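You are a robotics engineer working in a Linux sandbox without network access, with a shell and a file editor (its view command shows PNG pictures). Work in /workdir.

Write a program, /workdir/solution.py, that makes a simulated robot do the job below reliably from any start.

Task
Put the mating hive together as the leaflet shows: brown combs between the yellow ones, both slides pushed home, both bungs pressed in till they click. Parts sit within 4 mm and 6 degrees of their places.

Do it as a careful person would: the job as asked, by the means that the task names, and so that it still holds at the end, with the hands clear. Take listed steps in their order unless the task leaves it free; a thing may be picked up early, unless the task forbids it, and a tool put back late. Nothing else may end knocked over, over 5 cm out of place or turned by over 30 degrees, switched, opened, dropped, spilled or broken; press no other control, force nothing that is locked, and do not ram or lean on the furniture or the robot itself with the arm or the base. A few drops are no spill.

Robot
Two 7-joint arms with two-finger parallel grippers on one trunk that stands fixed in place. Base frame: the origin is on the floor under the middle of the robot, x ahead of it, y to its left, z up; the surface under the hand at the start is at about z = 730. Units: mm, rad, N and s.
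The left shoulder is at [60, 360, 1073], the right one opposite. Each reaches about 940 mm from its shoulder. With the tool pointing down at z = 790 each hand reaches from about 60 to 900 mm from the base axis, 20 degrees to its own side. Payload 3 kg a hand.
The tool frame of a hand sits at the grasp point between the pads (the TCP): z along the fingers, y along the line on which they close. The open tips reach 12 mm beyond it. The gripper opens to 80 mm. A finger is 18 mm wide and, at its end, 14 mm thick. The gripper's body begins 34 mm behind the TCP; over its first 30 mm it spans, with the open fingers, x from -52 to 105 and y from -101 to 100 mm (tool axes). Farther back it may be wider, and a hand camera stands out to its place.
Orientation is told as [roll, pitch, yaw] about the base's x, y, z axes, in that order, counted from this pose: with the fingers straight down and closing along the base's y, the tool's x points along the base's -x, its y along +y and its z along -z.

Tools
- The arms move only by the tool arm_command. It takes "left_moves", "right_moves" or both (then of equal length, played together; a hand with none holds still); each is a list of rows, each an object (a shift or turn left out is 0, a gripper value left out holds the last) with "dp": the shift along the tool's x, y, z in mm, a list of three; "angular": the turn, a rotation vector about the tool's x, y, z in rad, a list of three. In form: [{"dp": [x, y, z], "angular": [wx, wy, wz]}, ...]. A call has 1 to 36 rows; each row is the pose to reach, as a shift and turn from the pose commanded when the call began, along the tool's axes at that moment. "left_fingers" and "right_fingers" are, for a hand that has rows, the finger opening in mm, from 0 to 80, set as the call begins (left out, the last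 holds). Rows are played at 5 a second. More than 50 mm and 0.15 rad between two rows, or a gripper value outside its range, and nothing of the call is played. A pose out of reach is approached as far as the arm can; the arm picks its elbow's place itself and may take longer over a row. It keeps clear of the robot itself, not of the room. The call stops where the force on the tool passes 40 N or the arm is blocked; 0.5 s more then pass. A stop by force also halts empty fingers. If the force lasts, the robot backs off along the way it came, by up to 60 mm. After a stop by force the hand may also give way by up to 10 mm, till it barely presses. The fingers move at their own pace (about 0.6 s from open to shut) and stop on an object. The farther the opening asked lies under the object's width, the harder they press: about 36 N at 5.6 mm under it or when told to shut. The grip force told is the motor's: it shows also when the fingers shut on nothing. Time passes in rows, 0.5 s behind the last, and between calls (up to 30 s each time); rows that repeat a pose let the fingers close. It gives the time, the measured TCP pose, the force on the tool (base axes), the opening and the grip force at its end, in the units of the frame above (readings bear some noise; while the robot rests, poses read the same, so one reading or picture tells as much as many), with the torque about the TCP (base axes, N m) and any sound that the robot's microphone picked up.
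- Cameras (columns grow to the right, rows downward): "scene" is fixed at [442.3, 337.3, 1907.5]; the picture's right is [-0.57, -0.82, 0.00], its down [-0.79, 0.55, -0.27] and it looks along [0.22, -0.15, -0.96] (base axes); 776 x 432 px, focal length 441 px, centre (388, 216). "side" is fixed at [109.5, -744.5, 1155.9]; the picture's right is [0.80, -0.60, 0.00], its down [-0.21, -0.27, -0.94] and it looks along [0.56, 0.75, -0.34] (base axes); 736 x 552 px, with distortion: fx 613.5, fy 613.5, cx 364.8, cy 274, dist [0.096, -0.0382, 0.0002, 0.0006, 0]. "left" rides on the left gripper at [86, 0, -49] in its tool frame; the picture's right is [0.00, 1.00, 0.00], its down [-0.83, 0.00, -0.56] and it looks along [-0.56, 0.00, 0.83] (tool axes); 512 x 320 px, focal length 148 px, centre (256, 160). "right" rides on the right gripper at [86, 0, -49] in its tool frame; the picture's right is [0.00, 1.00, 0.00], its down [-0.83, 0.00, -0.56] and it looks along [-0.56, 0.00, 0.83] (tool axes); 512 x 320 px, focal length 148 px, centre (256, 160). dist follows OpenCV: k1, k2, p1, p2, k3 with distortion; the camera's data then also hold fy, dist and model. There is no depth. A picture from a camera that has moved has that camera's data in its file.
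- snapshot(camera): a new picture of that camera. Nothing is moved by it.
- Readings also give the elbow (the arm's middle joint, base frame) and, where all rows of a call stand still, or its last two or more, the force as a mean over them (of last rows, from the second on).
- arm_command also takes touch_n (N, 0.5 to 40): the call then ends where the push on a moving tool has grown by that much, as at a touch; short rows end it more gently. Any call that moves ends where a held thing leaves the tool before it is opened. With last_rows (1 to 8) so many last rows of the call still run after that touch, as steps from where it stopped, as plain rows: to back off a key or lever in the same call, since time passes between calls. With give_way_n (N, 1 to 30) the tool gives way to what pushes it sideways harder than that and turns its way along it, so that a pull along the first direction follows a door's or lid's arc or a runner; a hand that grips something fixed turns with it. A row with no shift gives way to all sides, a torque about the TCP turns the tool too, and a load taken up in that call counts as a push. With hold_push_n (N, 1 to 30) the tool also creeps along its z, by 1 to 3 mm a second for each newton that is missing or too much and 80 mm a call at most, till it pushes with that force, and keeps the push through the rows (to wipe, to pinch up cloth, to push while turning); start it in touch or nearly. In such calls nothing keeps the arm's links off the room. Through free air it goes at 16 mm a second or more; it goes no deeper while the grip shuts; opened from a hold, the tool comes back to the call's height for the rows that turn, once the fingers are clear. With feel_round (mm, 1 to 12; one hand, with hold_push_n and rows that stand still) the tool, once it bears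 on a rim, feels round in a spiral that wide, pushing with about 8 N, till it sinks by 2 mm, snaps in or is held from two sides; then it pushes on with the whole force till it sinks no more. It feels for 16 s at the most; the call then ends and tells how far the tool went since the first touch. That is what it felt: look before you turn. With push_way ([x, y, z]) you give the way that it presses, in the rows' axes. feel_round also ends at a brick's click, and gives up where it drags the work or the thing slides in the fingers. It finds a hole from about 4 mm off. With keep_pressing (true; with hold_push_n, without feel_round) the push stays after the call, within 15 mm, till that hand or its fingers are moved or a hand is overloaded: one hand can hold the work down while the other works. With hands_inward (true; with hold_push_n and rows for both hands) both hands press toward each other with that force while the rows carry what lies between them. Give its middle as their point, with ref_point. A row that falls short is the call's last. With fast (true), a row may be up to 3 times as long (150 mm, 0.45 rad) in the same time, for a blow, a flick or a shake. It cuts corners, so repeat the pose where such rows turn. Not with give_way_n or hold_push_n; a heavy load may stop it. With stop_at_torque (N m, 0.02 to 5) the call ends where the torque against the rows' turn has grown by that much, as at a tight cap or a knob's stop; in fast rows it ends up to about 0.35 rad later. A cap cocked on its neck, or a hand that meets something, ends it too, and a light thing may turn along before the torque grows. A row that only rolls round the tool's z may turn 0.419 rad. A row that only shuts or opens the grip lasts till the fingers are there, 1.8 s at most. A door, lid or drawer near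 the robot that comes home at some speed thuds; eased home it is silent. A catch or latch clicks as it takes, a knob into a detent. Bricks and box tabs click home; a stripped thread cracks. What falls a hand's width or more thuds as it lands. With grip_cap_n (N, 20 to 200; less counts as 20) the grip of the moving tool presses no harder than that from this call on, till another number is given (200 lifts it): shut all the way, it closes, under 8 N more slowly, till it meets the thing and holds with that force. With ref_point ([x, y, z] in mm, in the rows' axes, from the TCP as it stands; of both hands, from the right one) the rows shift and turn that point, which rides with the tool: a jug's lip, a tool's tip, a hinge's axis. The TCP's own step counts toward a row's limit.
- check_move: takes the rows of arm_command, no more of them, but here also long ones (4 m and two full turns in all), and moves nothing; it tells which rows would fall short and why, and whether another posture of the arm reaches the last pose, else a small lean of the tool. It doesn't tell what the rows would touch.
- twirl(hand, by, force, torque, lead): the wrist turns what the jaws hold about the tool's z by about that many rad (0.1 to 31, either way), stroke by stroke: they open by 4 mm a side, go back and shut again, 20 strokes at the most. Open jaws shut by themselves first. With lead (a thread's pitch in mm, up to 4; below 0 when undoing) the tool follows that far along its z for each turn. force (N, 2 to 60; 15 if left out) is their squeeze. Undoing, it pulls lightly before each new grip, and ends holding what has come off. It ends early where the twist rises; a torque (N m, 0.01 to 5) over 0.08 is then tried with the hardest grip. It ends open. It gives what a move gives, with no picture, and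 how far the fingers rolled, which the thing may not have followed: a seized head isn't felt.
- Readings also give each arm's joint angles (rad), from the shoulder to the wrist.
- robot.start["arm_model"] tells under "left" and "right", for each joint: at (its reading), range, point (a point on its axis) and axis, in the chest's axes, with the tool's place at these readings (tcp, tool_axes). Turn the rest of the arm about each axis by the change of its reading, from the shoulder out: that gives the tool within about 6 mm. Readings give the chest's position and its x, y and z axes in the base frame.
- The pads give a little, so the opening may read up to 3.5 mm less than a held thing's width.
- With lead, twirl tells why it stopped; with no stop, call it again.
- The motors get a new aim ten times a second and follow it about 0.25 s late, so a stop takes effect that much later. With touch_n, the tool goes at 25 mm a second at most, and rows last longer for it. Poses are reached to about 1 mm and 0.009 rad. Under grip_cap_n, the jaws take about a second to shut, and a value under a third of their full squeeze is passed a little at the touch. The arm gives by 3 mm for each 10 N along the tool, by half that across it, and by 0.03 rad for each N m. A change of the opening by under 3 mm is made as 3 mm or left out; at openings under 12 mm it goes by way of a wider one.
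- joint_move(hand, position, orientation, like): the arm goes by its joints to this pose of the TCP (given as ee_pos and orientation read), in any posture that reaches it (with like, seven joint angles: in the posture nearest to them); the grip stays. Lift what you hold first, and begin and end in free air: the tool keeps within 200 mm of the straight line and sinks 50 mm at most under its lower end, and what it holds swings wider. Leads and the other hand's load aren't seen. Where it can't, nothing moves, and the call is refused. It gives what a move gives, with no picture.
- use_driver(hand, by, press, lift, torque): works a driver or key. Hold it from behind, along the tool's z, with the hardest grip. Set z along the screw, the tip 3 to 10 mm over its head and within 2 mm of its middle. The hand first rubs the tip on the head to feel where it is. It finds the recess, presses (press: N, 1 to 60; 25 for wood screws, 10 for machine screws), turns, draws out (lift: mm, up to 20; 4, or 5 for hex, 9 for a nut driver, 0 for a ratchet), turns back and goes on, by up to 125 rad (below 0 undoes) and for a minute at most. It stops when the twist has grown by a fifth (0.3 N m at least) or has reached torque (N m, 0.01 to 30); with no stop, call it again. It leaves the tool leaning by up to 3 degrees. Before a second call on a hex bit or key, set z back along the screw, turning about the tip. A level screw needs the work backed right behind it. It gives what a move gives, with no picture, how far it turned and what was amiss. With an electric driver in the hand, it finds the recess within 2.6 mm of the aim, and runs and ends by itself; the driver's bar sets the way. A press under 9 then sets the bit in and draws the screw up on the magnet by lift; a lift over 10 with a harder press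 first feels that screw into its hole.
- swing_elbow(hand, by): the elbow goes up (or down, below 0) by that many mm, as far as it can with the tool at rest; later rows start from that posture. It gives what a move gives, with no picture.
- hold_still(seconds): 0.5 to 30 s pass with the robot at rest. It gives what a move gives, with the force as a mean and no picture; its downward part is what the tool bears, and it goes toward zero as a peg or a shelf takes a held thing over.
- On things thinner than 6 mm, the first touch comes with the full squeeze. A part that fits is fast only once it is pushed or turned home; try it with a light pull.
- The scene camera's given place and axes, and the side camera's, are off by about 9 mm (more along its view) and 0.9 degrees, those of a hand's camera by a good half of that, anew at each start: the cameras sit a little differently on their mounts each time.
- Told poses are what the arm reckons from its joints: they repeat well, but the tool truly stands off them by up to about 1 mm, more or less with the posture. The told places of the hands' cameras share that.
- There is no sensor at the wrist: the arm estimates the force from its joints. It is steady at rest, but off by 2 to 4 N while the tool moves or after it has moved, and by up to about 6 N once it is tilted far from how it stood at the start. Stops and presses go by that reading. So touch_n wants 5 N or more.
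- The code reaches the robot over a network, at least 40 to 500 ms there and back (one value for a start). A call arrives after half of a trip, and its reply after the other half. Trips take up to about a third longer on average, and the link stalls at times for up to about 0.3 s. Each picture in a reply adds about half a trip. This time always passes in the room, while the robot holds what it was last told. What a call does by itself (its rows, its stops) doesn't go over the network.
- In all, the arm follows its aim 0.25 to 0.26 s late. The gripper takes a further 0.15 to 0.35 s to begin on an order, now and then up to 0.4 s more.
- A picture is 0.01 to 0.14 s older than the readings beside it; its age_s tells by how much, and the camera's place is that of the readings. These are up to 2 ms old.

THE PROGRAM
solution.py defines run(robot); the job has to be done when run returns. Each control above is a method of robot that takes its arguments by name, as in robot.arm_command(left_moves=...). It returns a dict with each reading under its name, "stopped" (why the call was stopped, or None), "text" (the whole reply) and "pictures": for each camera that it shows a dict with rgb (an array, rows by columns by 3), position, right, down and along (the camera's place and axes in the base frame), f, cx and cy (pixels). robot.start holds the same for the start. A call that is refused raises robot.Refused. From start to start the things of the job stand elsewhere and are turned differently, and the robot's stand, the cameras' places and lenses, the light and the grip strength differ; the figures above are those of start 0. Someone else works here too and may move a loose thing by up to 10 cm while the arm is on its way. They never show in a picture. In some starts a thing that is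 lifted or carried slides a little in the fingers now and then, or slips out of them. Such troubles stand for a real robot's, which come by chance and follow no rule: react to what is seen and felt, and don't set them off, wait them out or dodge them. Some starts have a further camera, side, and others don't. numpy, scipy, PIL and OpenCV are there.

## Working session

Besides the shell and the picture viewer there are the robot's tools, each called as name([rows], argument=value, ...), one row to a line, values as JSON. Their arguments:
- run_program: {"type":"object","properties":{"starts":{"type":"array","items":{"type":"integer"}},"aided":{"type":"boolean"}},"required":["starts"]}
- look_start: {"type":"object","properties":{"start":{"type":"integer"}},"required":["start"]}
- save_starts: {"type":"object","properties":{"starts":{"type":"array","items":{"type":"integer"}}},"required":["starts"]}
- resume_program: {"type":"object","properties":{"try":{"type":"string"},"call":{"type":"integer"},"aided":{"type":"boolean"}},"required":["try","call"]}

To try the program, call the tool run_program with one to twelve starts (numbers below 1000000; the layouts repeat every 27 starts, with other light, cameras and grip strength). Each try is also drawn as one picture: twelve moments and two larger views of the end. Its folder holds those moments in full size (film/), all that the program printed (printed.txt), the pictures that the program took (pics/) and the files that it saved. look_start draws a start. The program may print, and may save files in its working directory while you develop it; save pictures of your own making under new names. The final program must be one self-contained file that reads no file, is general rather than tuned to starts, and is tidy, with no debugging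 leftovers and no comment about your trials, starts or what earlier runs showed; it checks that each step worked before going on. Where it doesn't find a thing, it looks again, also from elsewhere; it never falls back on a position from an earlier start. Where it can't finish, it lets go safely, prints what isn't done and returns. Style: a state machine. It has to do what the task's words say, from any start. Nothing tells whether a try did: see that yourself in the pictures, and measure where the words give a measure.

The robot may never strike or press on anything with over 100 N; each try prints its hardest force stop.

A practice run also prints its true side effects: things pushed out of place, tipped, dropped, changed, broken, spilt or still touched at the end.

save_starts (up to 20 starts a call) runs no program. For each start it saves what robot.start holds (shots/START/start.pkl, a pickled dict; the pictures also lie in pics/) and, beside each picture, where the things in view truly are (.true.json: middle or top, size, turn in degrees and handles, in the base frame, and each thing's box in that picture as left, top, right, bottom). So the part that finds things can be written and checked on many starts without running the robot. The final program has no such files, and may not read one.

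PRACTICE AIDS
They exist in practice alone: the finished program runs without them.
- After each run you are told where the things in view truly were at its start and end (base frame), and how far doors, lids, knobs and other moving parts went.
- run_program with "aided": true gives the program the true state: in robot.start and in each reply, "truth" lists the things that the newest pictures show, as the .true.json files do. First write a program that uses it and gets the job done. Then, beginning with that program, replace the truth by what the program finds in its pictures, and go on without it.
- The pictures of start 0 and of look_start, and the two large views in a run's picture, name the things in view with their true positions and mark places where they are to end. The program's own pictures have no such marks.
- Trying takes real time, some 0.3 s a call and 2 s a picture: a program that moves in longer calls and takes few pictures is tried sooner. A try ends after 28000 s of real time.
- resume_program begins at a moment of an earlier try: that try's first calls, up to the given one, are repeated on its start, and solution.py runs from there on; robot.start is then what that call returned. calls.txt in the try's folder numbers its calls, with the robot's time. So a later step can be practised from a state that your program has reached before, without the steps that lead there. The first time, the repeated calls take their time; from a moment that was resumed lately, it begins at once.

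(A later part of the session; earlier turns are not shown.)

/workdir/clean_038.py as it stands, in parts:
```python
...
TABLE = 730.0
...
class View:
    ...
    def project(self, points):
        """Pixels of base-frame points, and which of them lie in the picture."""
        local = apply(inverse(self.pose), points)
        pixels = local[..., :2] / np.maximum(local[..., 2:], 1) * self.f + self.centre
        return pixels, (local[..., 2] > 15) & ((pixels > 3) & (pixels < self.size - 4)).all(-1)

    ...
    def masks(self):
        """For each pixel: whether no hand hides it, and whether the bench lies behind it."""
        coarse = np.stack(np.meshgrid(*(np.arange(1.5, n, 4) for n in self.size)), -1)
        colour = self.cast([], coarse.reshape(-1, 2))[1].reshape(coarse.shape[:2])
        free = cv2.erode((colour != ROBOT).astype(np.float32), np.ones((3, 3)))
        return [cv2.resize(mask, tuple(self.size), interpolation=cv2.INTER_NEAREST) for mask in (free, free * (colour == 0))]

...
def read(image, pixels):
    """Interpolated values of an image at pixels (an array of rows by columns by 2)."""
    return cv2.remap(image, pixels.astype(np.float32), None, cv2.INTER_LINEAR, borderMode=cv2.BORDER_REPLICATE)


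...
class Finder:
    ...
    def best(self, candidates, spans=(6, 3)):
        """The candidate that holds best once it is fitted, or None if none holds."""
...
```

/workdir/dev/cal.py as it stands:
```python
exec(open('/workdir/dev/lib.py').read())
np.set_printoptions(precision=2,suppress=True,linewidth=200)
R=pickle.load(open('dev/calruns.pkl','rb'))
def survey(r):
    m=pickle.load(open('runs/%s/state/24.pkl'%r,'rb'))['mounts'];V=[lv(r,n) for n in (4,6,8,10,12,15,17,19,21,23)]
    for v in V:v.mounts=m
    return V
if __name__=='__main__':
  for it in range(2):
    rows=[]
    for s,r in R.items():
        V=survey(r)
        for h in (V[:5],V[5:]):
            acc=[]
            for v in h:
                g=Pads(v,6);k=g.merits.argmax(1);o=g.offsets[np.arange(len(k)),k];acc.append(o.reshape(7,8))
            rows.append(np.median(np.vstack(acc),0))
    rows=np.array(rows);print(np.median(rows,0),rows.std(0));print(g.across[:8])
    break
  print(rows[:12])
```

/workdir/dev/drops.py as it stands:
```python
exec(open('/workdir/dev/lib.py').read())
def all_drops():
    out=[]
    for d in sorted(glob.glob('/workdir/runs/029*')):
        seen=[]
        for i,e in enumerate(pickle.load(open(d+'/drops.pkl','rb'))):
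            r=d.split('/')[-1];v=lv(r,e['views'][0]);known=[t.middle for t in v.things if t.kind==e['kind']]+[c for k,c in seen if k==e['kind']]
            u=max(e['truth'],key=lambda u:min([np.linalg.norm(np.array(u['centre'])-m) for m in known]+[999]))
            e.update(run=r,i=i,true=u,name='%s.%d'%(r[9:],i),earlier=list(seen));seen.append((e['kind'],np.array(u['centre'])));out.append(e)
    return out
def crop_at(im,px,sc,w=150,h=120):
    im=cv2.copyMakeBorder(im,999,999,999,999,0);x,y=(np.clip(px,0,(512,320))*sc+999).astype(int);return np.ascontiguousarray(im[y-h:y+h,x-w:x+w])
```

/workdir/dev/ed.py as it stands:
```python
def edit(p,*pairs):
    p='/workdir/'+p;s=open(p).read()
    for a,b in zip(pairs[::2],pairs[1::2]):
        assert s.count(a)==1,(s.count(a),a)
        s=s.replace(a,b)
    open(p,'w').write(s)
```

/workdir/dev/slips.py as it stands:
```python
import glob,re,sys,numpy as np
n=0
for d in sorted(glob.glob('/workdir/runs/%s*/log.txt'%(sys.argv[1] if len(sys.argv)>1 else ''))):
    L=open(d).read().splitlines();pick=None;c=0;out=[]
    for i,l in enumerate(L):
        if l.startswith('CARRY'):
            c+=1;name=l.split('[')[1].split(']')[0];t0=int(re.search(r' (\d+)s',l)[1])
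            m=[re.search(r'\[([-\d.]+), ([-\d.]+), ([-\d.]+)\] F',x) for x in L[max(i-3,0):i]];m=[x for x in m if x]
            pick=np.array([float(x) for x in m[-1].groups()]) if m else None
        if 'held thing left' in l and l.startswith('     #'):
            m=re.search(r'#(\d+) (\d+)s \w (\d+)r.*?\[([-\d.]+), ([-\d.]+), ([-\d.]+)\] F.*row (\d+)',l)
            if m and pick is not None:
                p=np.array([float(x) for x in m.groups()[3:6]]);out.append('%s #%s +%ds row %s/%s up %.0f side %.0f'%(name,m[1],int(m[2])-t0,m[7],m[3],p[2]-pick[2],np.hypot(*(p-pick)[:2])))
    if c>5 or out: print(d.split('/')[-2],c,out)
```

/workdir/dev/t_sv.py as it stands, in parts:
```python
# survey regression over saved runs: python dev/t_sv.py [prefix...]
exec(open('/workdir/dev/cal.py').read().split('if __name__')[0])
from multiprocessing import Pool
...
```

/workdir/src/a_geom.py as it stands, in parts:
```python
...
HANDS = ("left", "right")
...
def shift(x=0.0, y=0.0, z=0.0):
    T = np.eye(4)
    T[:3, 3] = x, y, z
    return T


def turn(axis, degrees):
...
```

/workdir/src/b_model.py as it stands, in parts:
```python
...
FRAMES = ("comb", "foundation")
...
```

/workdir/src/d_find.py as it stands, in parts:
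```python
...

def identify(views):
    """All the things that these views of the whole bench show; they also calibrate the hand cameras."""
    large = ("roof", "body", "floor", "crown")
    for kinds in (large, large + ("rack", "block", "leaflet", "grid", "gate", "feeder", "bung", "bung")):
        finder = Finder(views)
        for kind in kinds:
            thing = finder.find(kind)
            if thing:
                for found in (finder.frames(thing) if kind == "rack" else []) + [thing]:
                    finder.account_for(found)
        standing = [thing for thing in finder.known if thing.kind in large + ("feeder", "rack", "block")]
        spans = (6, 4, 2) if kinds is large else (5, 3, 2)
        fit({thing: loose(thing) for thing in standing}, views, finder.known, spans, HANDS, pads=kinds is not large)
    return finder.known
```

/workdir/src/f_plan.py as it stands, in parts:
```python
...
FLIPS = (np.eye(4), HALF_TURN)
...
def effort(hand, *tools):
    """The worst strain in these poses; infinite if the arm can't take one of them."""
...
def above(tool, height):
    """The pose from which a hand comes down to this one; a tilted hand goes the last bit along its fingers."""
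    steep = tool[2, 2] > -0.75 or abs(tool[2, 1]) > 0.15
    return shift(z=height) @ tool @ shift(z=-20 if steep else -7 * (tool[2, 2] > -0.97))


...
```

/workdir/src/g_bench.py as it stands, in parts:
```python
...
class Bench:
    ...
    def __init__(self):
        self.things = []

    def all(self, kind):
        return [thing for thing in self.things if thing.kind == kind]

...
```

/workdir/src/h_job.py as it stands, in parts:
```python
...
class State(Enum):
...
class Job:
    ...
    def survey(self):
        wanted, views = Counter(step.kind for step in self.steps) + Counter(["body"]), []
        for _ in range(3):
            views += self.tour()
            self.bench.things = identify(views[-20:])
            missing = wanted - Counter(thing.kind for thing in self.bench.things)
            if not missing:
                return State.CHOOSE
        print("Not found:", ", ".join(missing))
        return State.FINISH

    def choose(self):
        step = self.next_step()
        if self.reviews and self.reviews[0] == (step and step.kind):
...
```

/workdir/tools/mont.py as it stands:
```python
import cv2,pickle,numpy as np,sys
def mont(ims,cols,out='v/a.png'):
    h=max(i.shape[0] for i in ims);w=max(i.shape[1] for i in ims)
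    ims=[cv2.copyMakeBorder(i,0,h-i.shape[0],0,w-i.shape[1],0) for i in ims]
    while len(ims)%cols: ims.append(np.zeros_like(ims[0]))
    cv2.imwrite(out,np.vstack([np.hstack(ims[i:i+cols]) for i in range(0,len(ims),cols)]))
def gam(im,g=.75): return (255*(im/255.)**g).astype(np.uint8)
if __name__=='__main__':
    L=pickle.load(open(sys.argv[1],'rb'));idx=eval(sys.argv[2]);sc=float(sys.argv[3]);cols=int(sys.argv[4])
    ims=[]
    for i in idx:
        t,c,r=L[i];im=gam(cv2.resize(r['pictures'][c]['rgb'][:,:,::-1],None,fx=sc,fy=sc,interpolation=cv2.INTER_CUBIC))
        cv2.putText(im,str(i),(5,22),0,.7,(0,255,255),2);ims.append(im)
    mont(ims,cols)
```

```bash
cd /workdir && (OMP_NUM_THREADS=1 python dev/t_sv.py 037_start14 039 037_start12 > /tmp/sv.txt 2>&1 &) ; for r in 033_start111 037_start138; do grep -m3 "gate" runs/$r/log.txt | cut -c1-150; done; grep -m1 leaflet runs/033_start117/log.txt;  python dev/slips.py 03 | tail -40; cat dev/p5.py | head -50
```

```text
    gate (625.7 -175.2 730.3 y-96.9 l43.8) m0.61 w0.52 p0.89 err[ 0.8 13.1 13.4] yaw-96/83 tilt42
   plan gate left (625.7 -175.2 730.3 y-96.9 l43.8) -> (837.7 131.2 746.5 y-90.0 l0.0) grip [-18.   0.  67.] tilt 55
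   see v[106, 107] gate m0.60 w0.55 n127 g1.1 d[ -2.  -14.7 -15.9] 177.2deg err[-1.2 -1.6 -2.4] yaw83/83 tilt42
    gate (625.9 -174.2 730.8 y-100.4 l42.8) m0.53 w0.50 p0.87 err[ 1.3 14.7 14.3] yaw-100/83 tilt42
   plan gate left (625.9 -174.2 730.8 y-100.4 l42.8) -> (833.5 131.6 746.5 y-90.2 l0.0) grip [-18.   0.  67.] tilt 55
   see v[99, 100] gate m0.55 w0.53 n93 g1.0 d[ -2.8 -20.1 -10.4] 177.7deg err[-1.6 -5.4  3.9] yaw82/83 tilt42
    leaflet (1045.0 365.7 729.0 y-167.6 l0.0) m0.30 w0.25 p0.72 
031_start22 6 []
031_start24 13 ['queen grid #47 +4s row 4/17 up 88 side 0']
032_start74 20 ['entrance slide #119 +7s row 21/31 up 149 side 154', 'feeder #236 +4s row 8/23 up 137 side 29', 'crown board #406 +4s row 5/24 up 104 side 1']
032_start76 15 []
032_start77 15 []
032_start78 13 ['yellow frame by the grid #250 +7s row 20/20 up 120 side 321', 'yellow frame by the entrance #299 +5s row 14/18 up 117 side 208']
032_start79 15 ['bung 2 #459 +5s row 10/24 up 146 side 90']
032_start80 13 []
032_start81 13 []
032_start83 18 ['feeder #191 +4s row 5/18 up 107 side 1', 'crown board #358 +4s row 4/27 up 85 side 1', 'bung 2 #437 +4s row 4/24 up 80 side 0']
032_start85 14 ['brown comb 1 #190 +2s row 8/8 up 22 side 0']
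032_start87 14 []
032_start89 17 ['brown comb 3 #231 +3s row 8/8 up 22 side 0']
032_start91 14 []
033_start108 15 []
033_start109 14 ['bung 1 #327 +6s row 14/21 up 148 side 174']
033_start110 15 []
033_start112 12 []
033_start113 13 []
033_start114 13 []
033_start115 15 ['yellow frame by the grid #296 +2s row 6/8 up 20 side 1']
033_start116 13 []
033_start117 13 []
033_start118 15 ['floor slide #61 +4s row 6/15 up 127 side 3']
033_start119 14 []
037_start120 16 []
037_start121 13 []
037_start122 16 ['yellow frame by the entrance #292 +4s row 6/18 up 118 side 3']
037_start123 14 []
037_start124 13 []
037_start125 15 []
037_start126 16 []
037_start127 16 ['feeder #126 +4s row 7/18 up 137 side 28', 'brown comb 1 #194 +2s row 7/8 up 21 side 1']
037_start128 14 []
037_start129 15 ['feeder #182 +4s row 5/24 up 109 side 0']
037_start138 14 []
037_start144 14 []
039_start133 13 []
039_start135 13 []
039_start142 13 []

# ---- experiment: deliberate drops with full recovery
import random
_carry=Job.carry
DROPPED=Counter()
def carry(self):
    thing,hand,grip,place,_=self.move;arms=self.arms
    if not place.host or place.host.kind not in('body','crown') or DROPPED[self.step.name]>=CFG.get('times',1) or not any(self.step.name.startswith(n) for n in CFG['drop']): return _carry(self)
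    DROPPED[self.step.name]+=1
    self.withdraw()
    path=route(hand,arms.tool(hand),self.holding(place.way[0]),grip.width,self.bench.standing,thing)
    rows=paced(arms.aims[hand],path,25,5);k=min(random.randint(*CFG.get('rows',(5,13))),len(rows)-2)
    arms.play(hand,rows[:k-1]);arms.play(hand,rows[k-1:k+1],fingers=min(grip.width+25,80))
    print('DROP',thing.kind,k,len(rows),apply(arms.tool(hand)@thing.pose,thing.shape.middle).round())
    raise Trouble('dropped on purpose')
Job.carry=carry
_plan=Job.plan;_finish=Job.finish
def finish(self):
    if self.next_step() and not self.bench.held and self.step.kind not in('floor','crown','roof'):
        print('GIVEN UP',self.step.name);self.step.done=True;self.reviews=[];self.step.seated=lambda *a:True
        lost=[t for t in self.bench.all(self.step.kind) if not t.host and not t.rests]
        if lost:self.bench.things.remove(lost[0])
        return State.CHOOSE
    return _finish(self)
Job.finish=finish
_choose=Job.choose
def choose(self):
    if CFG.get('skip'):self.reviews=[]
    for s in self.steps:
        if s.kind in CFG.get('skip',()): s.done=True;s.seated=lambda *a:True
    return _choose(self)
Job.choose=choose
TIME_LIMIT=5000;PATIENCE=5
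```

```bash
cd /workdir
cat > /tmp/e.py <<'E'
exec(open('/workdir/dev/cal.py').read().split('if __name__')[0])
def edge(V):
    ys=np.arange(-400,401,8.);best=[]
    xs=np.arange(380,600,1.)
    for sl in np.radians(np.arange(-6,6.1,.5)):
        P=np.stack(np.broadcast_arrays(xs[:,None]+ys*np.tan(sl),ys,TABLE),-1);tot=0;W=0
        for v in V:
            px,ins=v.project(P);a=read(v.logs,px)*[1,2.5,1.5];w=(ins*read(v.masks[0],px))[2:-2]
            tot=tot+(np.minimum(np.linalg.norm(a[4:]-a[:-4],axis=-1),.4)*w).sum(1);W=W+w.sum(1)
        s=tot/(W+50);best.append((s.max(),xs[2:-2][s.argmax()],np.degrees(sl),np.median(s)))
    return np.array(max(best))
for s,r in list(R.items())[::2]: print(s,s%27,edge(survey(r)))
V=survey('039_start133');im=[]
G=np.stack(np.meshgrid(np.arange(760,300,-2.),np.arange(700,-700,-2.),[TABLE],indexing='ij'),-1)[:,:,0]
for v in (V[0],V[5]):
    px,ins=v.project(G);im.append(read(v.rgb,px)*ins[...,None])
cv2.imwrite('v/a.png',gam(np.vstack(im)[:,:,::-1].astype('u1')))
E
OMP_NUM_THREADS=1 python /tmp/e.py; cat /tmp/sv.txt
```

```text
16 16 [  0.22 387.     0.5    0.07]
4 4 [  0.24 511.     0.     0.06]
20 20 [  0.27 510.     0.     0.07]
24 24 [  0.22 395.     0.     0.06]
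76 22 [  0.21 511.     0.     0.07]
78 24 [  0.23 462.     0.     0.06]
80 26 [  0.21 562.     0.     0.07]
83 2 [  0.22 397.     0.     0.05]
87 6 [  0.22 510.     0.     0.06]
91 10 [  0.2  510.     0.     0.06]
109 1 [  0.24 510.     0.     0.06]
111 3 [  0.22 511.     0.     0.05]
113 5 [  0.23 393.     0.     0.08]
115 7 [  0.22 391.     0.     0.06]
117 9 [  0.22 510.     0.     0.06]
119 11 [  0.22 511.     0.     0.07]
121 13 [  0.23 511.     0.     0.05]
123 15 [  0.23 392.     0.     0.08]
125 17 [  0.22 510.     0.     0.08]
127 19 [  0.23 512.     0.     0.08]
129 21 [  0.21 396.     0.     0.06]
144 9 [  0.2  511.     0.     0.06]
133 25 [  0.18 511.     0.     0.06]
142 7 [  0.23 510.     0.     0.07]
```

View /workdir/v/a.png

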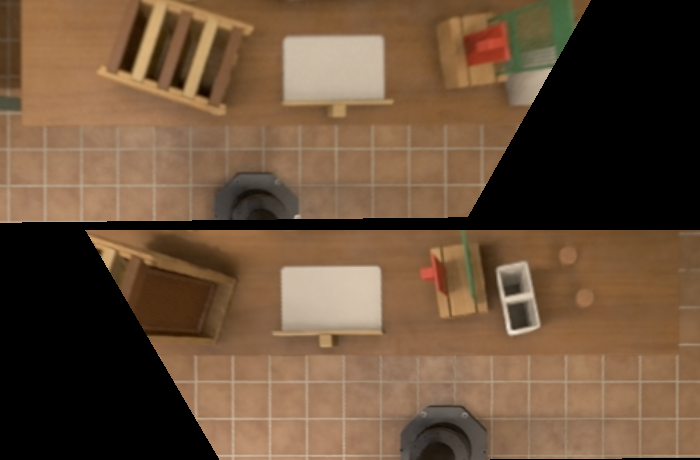

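```bash
cd /workdir && cat /tmp/sv.txt; cat > /tmp/k.py <<'E'
exec(open('/workdir/dev/lib.py').read())
for A in (40,50,58):
  print('A',A)
  for h in (-45,-30,-15,0,15,30,45):
    row=''
    for y in range(-440,441,40):
        best=9
        for hand in HANDS:
          for lean in (-30,-15,0,15,30):
            for f in FLIPS:
                T=shift(500,y,725)@turn('z',h)@turn('y',90+A)@turn('z',90)@turn('y',lean)@f
                best=min(best,effort(hand,T,shift(30,0,80)@T,above(T,70)))
        row+=' %3.1f'%best if best<9 else '  - '
    print('%4d'%h,row)
print(T[:3,:3].round(2))
E
python /tmp/k.py
```

```text
A 40
 -45  1.0 0.8 0.5 0.3 0.2 0.1 0.0 0.0 0.0 0.0 0.0 0.0 0.0 0.0 0.0 0.0 0.2 0.2 0.6 0.8 0.5 0.3 0.2
 -30   -   -  1.3 0.9 0.6 0.5 0.3 0.2 0.1 0.1 0.0 0.0 0.0 0.0 0.0 0.0 0.1 0.2 0.4 1.0 1.3 1.0 0.7
 -15   -   -  1.3 0.9 0.5 0.3 0.4 0.6 0.5 0.4 0.2 0.2 0.1 0.1 0.0 0.1 0.1 0.3 0.4 0.7 1.8  -   - 
   0   -   -  1.4 0.7 0.6 0.3 0.1 0.2 0.2 0.3 0.4 0.6 0.4 0.3 0.2 0.2 0.1 0.3 0.6 0.7 1.4  -   - 
  15   -   -  1.8 0.7 0.4 0.3 0.1 0.1 0.0 0.1 0.1 0.2 0.2 0.4 0.5 0.6 0.4 0.3 0.5 0.9 1.3  -   - 
  30  0.7 1.0 1.3 1.0 0.4 0.2 0.1 0.0 0.0 0.0 0.0 0.0 0.0 0.1 0.1 0.2 0.3 0.5 0.6 0.9 1.3  -   - 
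  45  0.2 0.3 0.5 0.8 0.6 0.2 0.2 0.0 0.0 0.0 0.0 0.0 0.0 0.0 0.0 0.0 0.0 0.1 0.2 0.3 0.5 0.8 1.0
A 50
 -45  0.8 0.5 0.4 0.2 0.1 0.0 0.0 0.0 0.0 0.0 0.0 0.0 0.0 0.0 0.0 0.0 0.0 0.1 0.4 0.5 0.4 0.2 0.1
 -30   -  1.4 0.8 0.3 0.3 0.3 0.2 0.1 0.0 0.0 0.0 0.0 0.0 0.0 0.0 0.0 0.0 0.0 0.2 0.7 1.1 0.8 0.5
 -15   -   -  1.1 0.3 0.1 0.1 0.2 0.3 0.3 0.2 0.1 0.1 0.0 0.0 0.0 0.0 0.0 0.1 0.1 0.3 1.4  -  1.3
   0   -   -  0.9 0.4 0.2 0.1 0.0 0.0 0.1 0.1 0.2 0.3 0.2 0.1 0.1 0.0 0.0 0.1 0.2 0.4 0.9  -   - 
  15  1.3  -  1.4 0.3 0.1 0.1 0.0 0.0 0.0 0.0 0.0 0.1 0.1 0.2 0.3 0.3 0.2 0.1 0.1 0.3 1.1  -   - 
  30  0.5 0.8 1.1 0.7 0.2 0.0 0.0 0.0 0.0 0.0 0.0 0.0 0.0 0.0 0.0 0.1 0.2 0.3 0.3 0.3 0.8 1.4  - 
  45  0.1 0.2 0.4 0.5 0.4 0.1 0.0 0.0 0.0 0.0 0.0 0.0 0.0 0.0 0.0 0.0 0.0 0.0 0.1 0.2 0.4 0.5 0.8
A 58
 -45  0.5 0.3 0.2 0.1 0.0 0.0 0.0 0.0 0.0 0.0 0.0 0.0 0.0 0.0 0.0 0.0 0.0 0.0 0.2 0.3 0.2 0.1 0.0
 -30  1.3 1.0 0.7 0.3 0.1 0.1 0.1 0.0 0.0 0.0 0.0 0.0 0.0 0.0 0.0 0.0 0.0 0.0 0.0 0.5 0.7 0.5 0.3
 -15   -   -  0.9 0.1 0.0 0.0 0.0 0.1 0.2 0.1 0.0 0.0 0.0 0.0 0.0 0.0 0.0 0.0 0.1 0.1 1.1 1.3 1.0
   0   -   -  0.8 0.4 0.0 0.0 0.0 0.0 0.0 0.0 0.1 0.2 0.1 0.0 0.0 0.0 0.0 0.0 0.0 0.4 0.8  -   - 
  15  1.0 1.3 1.1 0.1 0.1 0.0 0.0 0.0 0.0 0.0 0.0 0.0 0.0 0.1 0.2 0.1 0.0 0.0 0.0 0.1 0.9  -   - 
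  30  0.3 0.5 0.7 0.5 0.0 0.0 0.0 0.0 0.0 0.0 0.0 0.0 0.0 0.0 0.0 0.0 0.1 0.1 0.1 0.3 0.7 1.0 1.3
  45  0.0 0.1 0.2 0.3 0.2 0.0 0.0 0.0 0.0 0.0 0.0 0.0 0.0 0.0 0.0 0.0 0.0 0.0 0.0 0.1 0.2 0.3 0.5
[[ 0.8  -0.6  -0.03]
 [-0.43 -0.6   0.68]
 [-0.42 -0.53 -0.73]]
```

```bash
cd /workdir && cat /tmp/sv.txt; cat dev/tr dev/t_resc.py dev/tp dev/t_plan.py dev/t_pl.py; python --version
```

```text
039_start132 17 [('gate', 611, 94, '(674.7 -216.3 736.5 y-73.2 l2.0)', 'm0.77 w0.66 p0.43')]
body [1.3  1.35 1.36 1.37 1.38 1.39] [0.52 0.52 0.58]
floor [1.56 1.56 1.56 1.57 1.58 1.58] [0.82 0.83 0.83]
gate [1.18 1.2  1.36 1.37 1.39 1.4 ] [0.38 0.42 0.43]
grid [1.28 1.38 1.46 1.46 1.47 1.48] [0.48 0.54 0.59]
feeder [1.39 1.4  1.42 1.43 1.44 1.45] [0.67 0.67 0.68]
comb [0. 0. 0. 0. 0. 0.] [0. 0. 0.]
foundation [0. 0. 0. 0. 0. 0.] [0. 0. 0.]
crown [1.5  1.51 1.51 1.52 1.54 1.55] [0.63 0.7  0.73]
bung [1.15 1.16 1.16 1.18 1.18 1.2 ] [0.5 0.5 0.5]
roof [1.37 1.41 1.41 1.42 1.43 1.46] [0.59 0.62 0.62]
block [1.37 1.4  1.41 1.41 1.42 1.44] [0.5 0.5 0.5]
rack [1.16 1.17 1.18 1.19 1.19 1.21] [0.5 0.5 0.5]
leaflet [1.1  1.16 1.16 1.2  1.21 1.22] [0.75 0.75 0.76]
#!/bin/bash
cd /workdir; export OMP_NUM_THREADS=1; (python dev/t_resc.py 0 $1 >/tmp/h0 2>&1 & python dev/t_resc.py 1 $1 >/tmp/h1 2>&1; wait); sort -k2,2 -k1,1 /tmp/h0 /tmp/h1
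# offline: plan the way back from each dropped pose
exec(open('/workdir/dev/drops.py').read())
np.set_printoptions(precision=0,suppress=True,linewidth=200)
good=pickle.load(open('/workdir/dev/good.pkl','rb'));part=int(sys.argv[1]);only=sys.argv[2].split(',') if len(sys.argv)>2 else None
def chain(t,things,places):
    out=[]
    for _ in range(5):
        m=Planner(t,things).find(places) or Planner(t,things).make_room(places)
        if m is None: return out+['NONE(%d)'%(len(list(Planner(t,things,True).beginnings())) if t.kind in RESCUES else -1)]
        if m.thing is not t: out.append("room "+m.thing.kind);m.thing.pose=m.place.at();m.thing.host=m.place.host;continue
        out.append('%s w%.0f t%.0f>%.0f l%.0f'%(m.hand[0],m.grip.width,180-lean_of(t.pose@m.grip.pose),180-lean_of(m.place.at()@m.grip.pose),lean_of(m.place.at())))
        if m.place in places: return out+['DONE']
        t.pose=m.place.at() if m.place.host else m.place.settled;t.host=m.place.host
    return out+['LOOP']
if __name__=='__main__':
  for n,e in enumerate([e for e in all_drops() if e['name'] in good and (not only or e['kind'] in only or e['name'] in only)]):
    if n%2!=part: continue
    things=[t for t in lv(e['run'],e['views'][0]).things if t.kind!='floor'];t=Thing(e['kind'],good[e['name']]);things.append(t)
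    if t.kind=='bung': t.pose=min((t.pose@turn('z',a) for a in range(0,360,2)),key=lambda p:p[2,0])
    step=next(s for s in leaflet() if s.kind==t.kind);host=next(u for u in things if u.kind==step.host)
    t0=time.time();c=chain(t,things,step.places(host))
    print(e['name'].ljust(5),e['kind'][:5].ljust(5),np.array(e['true']['centre']),e['true']['tilt'],'%.0fs'%(time.time()-t0),' | '.join(c),flush=True)
#!/bin/bash
export OMP_NUM_THREADS=1 OPENBLAS_NUM_THREADS=1; cd /workdir; L=${1:-"list(range(27))"}
python dev/t_plan.py "$L[::2]" > /tmp/a & python dev/t_plan.py "$L[1::2]" > /tmp/b; wait; cat /tmp/a /tmp/b | sort -n
exec(open('/workdir/dev/lib.py').read())
def tilt(T): return round(np.degrees(np.arccos(min(-T[2,2],1)))*np.sign(-T[2,0]+1e-9))
def world(s):
    th=truth(s);K={t.kind:t for t in th}
    for t in th:
        if t.kind in('comb','foundation'):t.host=K['rack']
        elif t.kind=='grid' or (t.kind=='gate' and lean_of(t.pose)<6):t.host=K['block']
        elif t.kind!='gate':t.pose[2,3]=TABLE
        elif lean_of(t.pose)>60:t.pose[2,3]+=TABLE-apply(t.pose,t.shape.corners)[:,2].min()
    if os.path.exists('/workdir/dev/leaf.pkl'):
        L=pickle.load(open('/workdir/dev/leaf.pkl','rb'))[s];th.append(Thing('leaflet',L if 890<L[0,3]<1010 and s!=23 else on_table(950,400,-90)))
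    return th,K
def simulate(s,noise=0):
    th,K=world(s);out=[];t0=time.time();B=K['body'];slow=0
    J=Job.__new__(Job);J.bench=Bench();J.bench.things=th;J.steps=leaflet();put=J.bench.relocate;J.step=J.steps[0];J.arms=type('A',(),dict(reply=dict(clock=0)));state=State.CHOOSE
    for k in range(70):
        if state is State.CHOOSE:J.step=J.next_step()
        st=J.step
        if st is None:break
        t1=time.time()
        try:state=J.plan()
        except Trouble:
            out.append('FAIL-'+st.kind);break
        slow=max(slow,time.time()-t1)
        if state is State.CHOOSE:continue
        tr=J.move;t=tr.thing;state=State.PLAN
        if isinstance(tr,Push):
            T=t.host.pose@tr.poke;ef=effort(tr.hand,T)
            (t.kind=='floor' or ef>.5) and out.append('P%s%d%s'%(tr.hand[0],tilt(T),'' if ef<.5 else '~%.1f'%ef));t.pose=st.place().at();st.done=True;state=State.CHOOSE
        elif isinstance(tr,Pull):
            al=apply(inverse(t.pose),tr.press[:3,3])[0];[setattr(t,'pose',towed(t.pose,al,tr.way/8)) for _ in range(8)];out.append('pull%d@%d(%d,%d)'%(tilt(tr.press),al,*tr.way[:2]))
        elif tr.track:
            out.append('B[%s]%s(%d,%d,%d)'%(st.kind[:2],tr.hand[0],*tr.place.pose[:2,3],yaw_of(tr.place.pose)));put(B,tr.place.pose)
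        elif tr.place.settled is not tr.place.pose:out.append('flip%s'%tr.hand[0]);t.pose=tr.place.settled;t.host=None
        elif not tr.place.host:out.append('relay[%s]%s(%d,%d)'%(t.kind[:2],tr.hand[0],*tr.place.pose[:2,3]));t.pose=tr.place.pose;t.host=None
        else:
            a=t.pose@tr.grip.pose;b=tr.place.at(tr.place.way[0])@tr.grip.pose;e=tr.place.at(tr.place.way[-1])@tr.grip.pose
            r=route(tr.hand,a,b,tr.grip.width,without(th,t),Thing(t.kind,inverse(tr.grip.pose)));ef=effort(tr.hand,a,b,e)
            (st.kind in('gate','roof') or ef>.5 or not r) and out.append('%s%s%d%s%s'%(st.kind[:2],tr.hand[0].upper(),tilt(e),'' if ef<.5 else '~%.1f'%ef,'' if r else 'NOROUTE'))
            put(t,tr.place.at(tr.place.way[-1] if t.kind=='floor' else 0*UP));t.host=tr.place.host;st.thing=t;st.done=t.kind not in POKES;state=State.CHOOSE
    print(s,' '.join(out),'%ds/%d'%(time.time()-t0,slow),flush=True)
if len(sys.argv)>1:
    for s in eval(sys.argv[1]):simulate(s)
exec(open('/workdir/dev/t_st.py').read().split("if __name__=='__main__'")[0])
import time
for r,n in eval(sys.argv[1]):
    J=state(r,n);t0=time.time()
    try: st=J.plan();m=J.move;print(r,st,type(m).__name__,m.thing.kind,m.hand,fmt(m.thing.pose),time.time()-t0)
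    except Exception as e: print(r,repr(e),time.time()-t0)
Python 3.13.15
```

```bash
cd /workdir && python - <<'E'
exec(open('dev/ed.py').read())
edit('src/h_job.py','''            missing = wanted - Counter(thing.kind for thing in self.bench.things)
            if not missing:
                return State.CHOOSE
        print("Not found:", ", ".join(missing))
        return State.FINISH
''','''            missing = wanted - Counter(thing.kind for thing in self.bench.things)
            if not missing and all(thing.match + thing.weakest > 1.04 for thing in self.bench.things if thing.kind not in FRAMES):
                break
        if missing:
            print("Not found:", ", ".join(missing))
        self.bench.edge = bench_edge(views)
        return State.FINISH if missing else State.CHOOSE
''')
edit('src/d_find.py','''def identify(views):''','''def bench_edge(views):
    """The x of the bench's near edge: the line at its height on which most views see a change of colour."""
    x = np.arange(380.0, 640.0)
    points = np.stack(np.meshgrid(x, np.arange(-400, 401, 8), [TABLE], indexing="ij"), -1)[:, :, 0]
    changes = []
    for view in views:
        pixels, inside = view.project(points)
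        logs, weight = read(view.logs, pixels) * [1, 2.5, 1.5], (inside * read(view.masks[0], pixels))[2:-2]
        changes.append((np.minimum(np.linalg.norm(logs[4:] - logs[:-4], axis=-1), 0.4) * weight).sum(1) / (weight.sum(1) + 10))
    return x[2 + np.median(changes, axis=0).argmax()]


def identify(views):''')
edit('src/g_bench.py','''        self.things = []
''','''        self.things, self.edge = [], None
''')
E
cat > /tmp/e.py <<'E'
exec(open('/workdir/dev/cal.py').read().split('if __name__')[0])
print([bench_edge(survey(r)) for r in R.values()])
E
OMP_NUM_THREADS=1 python /tmp/e.py; time timeout 500 dev/tr
```

```text
[np.float64(510.0), np.float64(511.0), np.float64(511.0), np.float64(509.0), np.float64(510.0), np.float64(510.0), np.float64(510.0), np.float64(510.0), np.float64(511.0), np.float64(511.0), np.float64(511.0), np.float64(511.0), np.float64(562.0), np.float64(510.0), np.float64(511.0), np.float64(512.0), np.float64(510.0), np.float64(511.0), np.float64(511.0), np.float64(512.0), np.float64(510.0), np.float64(509.0), np.float64(511.0), np.float64(509.0), np.float64(511.0), np.float64(510.0), np.float64(511.0), np.float64(510.0), np.float64(510.0), np.float64(512.0), np.float64(510.0), np.float64(511.0), np.float64(511.0), np.float64(510.0), np.float64(510.0), np.float64(510.0), np.float64(510.0), np.float64(512.0), np.float64(511.0), np.float64(511.0), np.float64(510.0), np.float64(510.0), np.float64(511.0), np.float64(511.0), np.float64(511.0), np.float64(512.0), np.float64(511.0)]
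4.6   bung  [ 788. -129.  874.] 0 0s r w34 t16>15 l0 | DONE
4.7   bung  [665. -73. 741.] 0 0s r w34 t18>15 l0 | DONE
8.7   bung  [ 590. -490.  747.] 93 11s r w34 t11>15 l90 | l w34 t48>25 l17 | l w34 t0>1 l1 | DONE
4.3   comb  [651. 374. 801.] 8 0s l w16 t20>20 l0 | DONE
4.4   comb  [622. 190. 747.] 82 6s r w10 t24>60 l82 | l w15 t37>45 l0 | l w16 t20>20 l0 | DONE
4.5   comb  [652. 453. 801.] 0 2s l w16 t0>0 l0 | l w16 t20>20 l0 | DONE
8.3   comb  [790.  22. 799.] 83 0s NONE(0)
8.4   comb  [599. 157. 845.] 41 0s r w16 t25>20 l0 | DONE
8.5   comb  [765. 304. 747.] 89 0s NONE(0)
4.2   feede [ 641. -250.  779.] 0 0s r w8 t16>16 l0 | DONE
8.2   feede [ 655. -294.  805.] 0 0s r w8 t8>8 l0 | DONE
4.0   gate  [819. 112. 753.] 68 0s NONE(0)
8.0   gate  [700. -53. 736.] 72 1s NONE(0)
4.1   grid  [ 735. -212.  784.] 90 3s room feeder | r w4 t60>30 l0 | r w4 t10>10 l0 | DONE
8.1   grid  [795. -85. 868.] 46 0s l w4 t15>60 l0 | r w4 t10>10 l0 | DONE
20.7  bung  [581. -22. 751.] 93 10s r w34 t12>15 l90 | l w34 t42>31 l17 | l w34 t0>0 l0 | DONE
24.4  bung  [ 535. -161.  741.] 0 0s l w34 t2>0 l0 | DONE
24.5  bung  [613.  47. 758.] 0 0s l w34 t2>0 l0 | DONE
16.3  comb  [784.  24. 857.] 35 2s l w15 t10>45 l0 | l w16 t20>20 l0 | DONE
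16.5  comb  [766. 297. 746.] 90 4s NONE(0)
19.3  comb  [683. 170. 776.] 0 0s l w16 t10>10 l0 | DONE
19.4  comb  [652. 200. 783.] 19 2s l w16 t31>20 l0 | l w16 t10>10 l0 | DONE
19.5  comb  [610. 360. 846.] 100 6s l w10 t13>70 l82 | r w15 t37>45 l0 | l w16 t10>10 l0 | DONE
20.2  comb  [784.  57. 803.] 82 7s l w15 t8>8 l82 | l w15 t22>60 l0 | l w16 t10>10 l0 | DONE
20.3  comb  [694. 189. 785.] 81 0s l w16 t54>28 l0 | DONE
20.4  comb  [868. 228. 743.] 97 0s NONE(0)
24.2  comb  [592. 202. 800.] 1 3s l w16 t1>0 l0 | l w16 t20>20 l0 | DONE
24.3  comb  [594. 286. 845.] 40 0s l w16 t24>20 l0 | DONE
19.2  feede [793. -69. 799.] 89 0s NONE(0)
16.6  found [816. 238. 755.] 97 0s NONE(0)
19.6  found [803.  16. 860.] 36 2s l w15 t11>45 l0 | r w16 t10>10 l0 | DONE
20.5  found [605. 269. 784.] 3 0s l w16 t28>28 l0 | DONE
16.0  gate  [702. -42. 746.] 91 41s NONE(2)
19.0  gate  [804.  54. 761.] 90 0s NONE(0)
20.0  gate  [ 618. -199.  743.] 90 0s l w15 t35>55 l0 | DONE
24.0  gate  [ 656. -145.  737.] 64 1s l w60 t27>50 l14 | l w15 t45>45 l0 | DONE
16.1  grid  [783. -85. 868.] 41 0s r w4 t5>45 l0 | r w4 t0>0 l0 | DONE
20.1  grid  [788. -78. 868.] 46 0s l w4 t17>60 l0 | r w4 t10>10 l0 | DONE
24.1  grid  [821. -15. 751.] 90 0s NONE(0)
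real	1m10.996s
user	1m44.028s
sys	0m0.198s
```

```bash
cd /workdir && cat > /tmp/e.py <<'E'
exec(open('/workdir/dev/cal.py').read().split('if __name__')[0])
V=survey('032_start80');im=[]
G=np.stack(np.meshgrid(np.arange(700,380,-2.),np.arange(700,-700,-2.),[TABLE],indexing='ij'),-1)[:,:,0]
for v in (V[0],V[6]):
    px,ins=v.project(G);im.append(read(v.rgb,px)*ins[...,None])
cv2.imwrite('v/a.png',gam(np.vstack(im)[:,:,::-1].astype('u1')))
src=open('src/d_find.py').read();src=src[src.index('def bench_edge'):src.index('def identify')].replace('return x[2 + np.median(changes, axis=0).argmax()]','return x[2:-2],np.array(changes)')
exec(src)
for r in ['032_start80']+list(R.values())[::5]:
    x,c=bench_edge(survey(r));o=[]
    for m in (np.median(c,0),np.percentile(c,25,0)):
        m=m.copy()
        for k in range(3):i=m.argmax();o.append((int(x[i]),round(float(m[i]),2)));m[max(i-8,0):i+9]=0
    print(r,o)
E
OMP_NUM_THREADS=1 python /tmp/e.py
```

```text
032_start80 [(562, 0.17), (626, 0.14), (617, 0.14), (561, 0.11), (631, 0.1), (617, 0.08)]
030_start16 [(510, 0.17), (563, 0.14), (553, 0.13), (510, 0.09), (542, 0.07), (552, 0.07)]
031_start22 [(510, 0.15), (577, 0.09), (567, 0.09), (509, 0.11), (637, 0.07), (581, 0.07)]
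032_start78 [(511, 0.17), (462, 0.08), (602, 0.07), (510, 0.06), (620, 0.05), (607, 0.05)]
032_start85 [(512, 0.16), (584, 0.14), (573, 0.11), (583, 0.08), (592, 0.08), (511, 0.08)]
033_start109 [(510, 0.18), (575, 0.13), (566, 0.11), (511, 0.08), (595, 0.07), (623, 0.07)]
033_start114 [(510, 0.14), (590, 0.13), (581, 0.11), (512, 0.08), (589, 0.07), (574, 0.06)]
033_start119 [(510, 0.16), (601, 0.14), (592, 0.12), (602, 0.12), (593, 0.1), (627, 0.08)]
037_start124 [(510, 0.19), (563, 0.14), (554, 0.13), (545, 0.08), (511, 0.07), (558, 0.07)]
037_start129 [(510, 0.15), (584, 0.12), (573, 0.11), (636, 0.05), (607, 0.05), (595, 0.05)]
039_start135 [(512, 0.18), (572, 0.14), (581, 0.12), (578, 0.08), (608, 0.08), (512, 0.07)]
```

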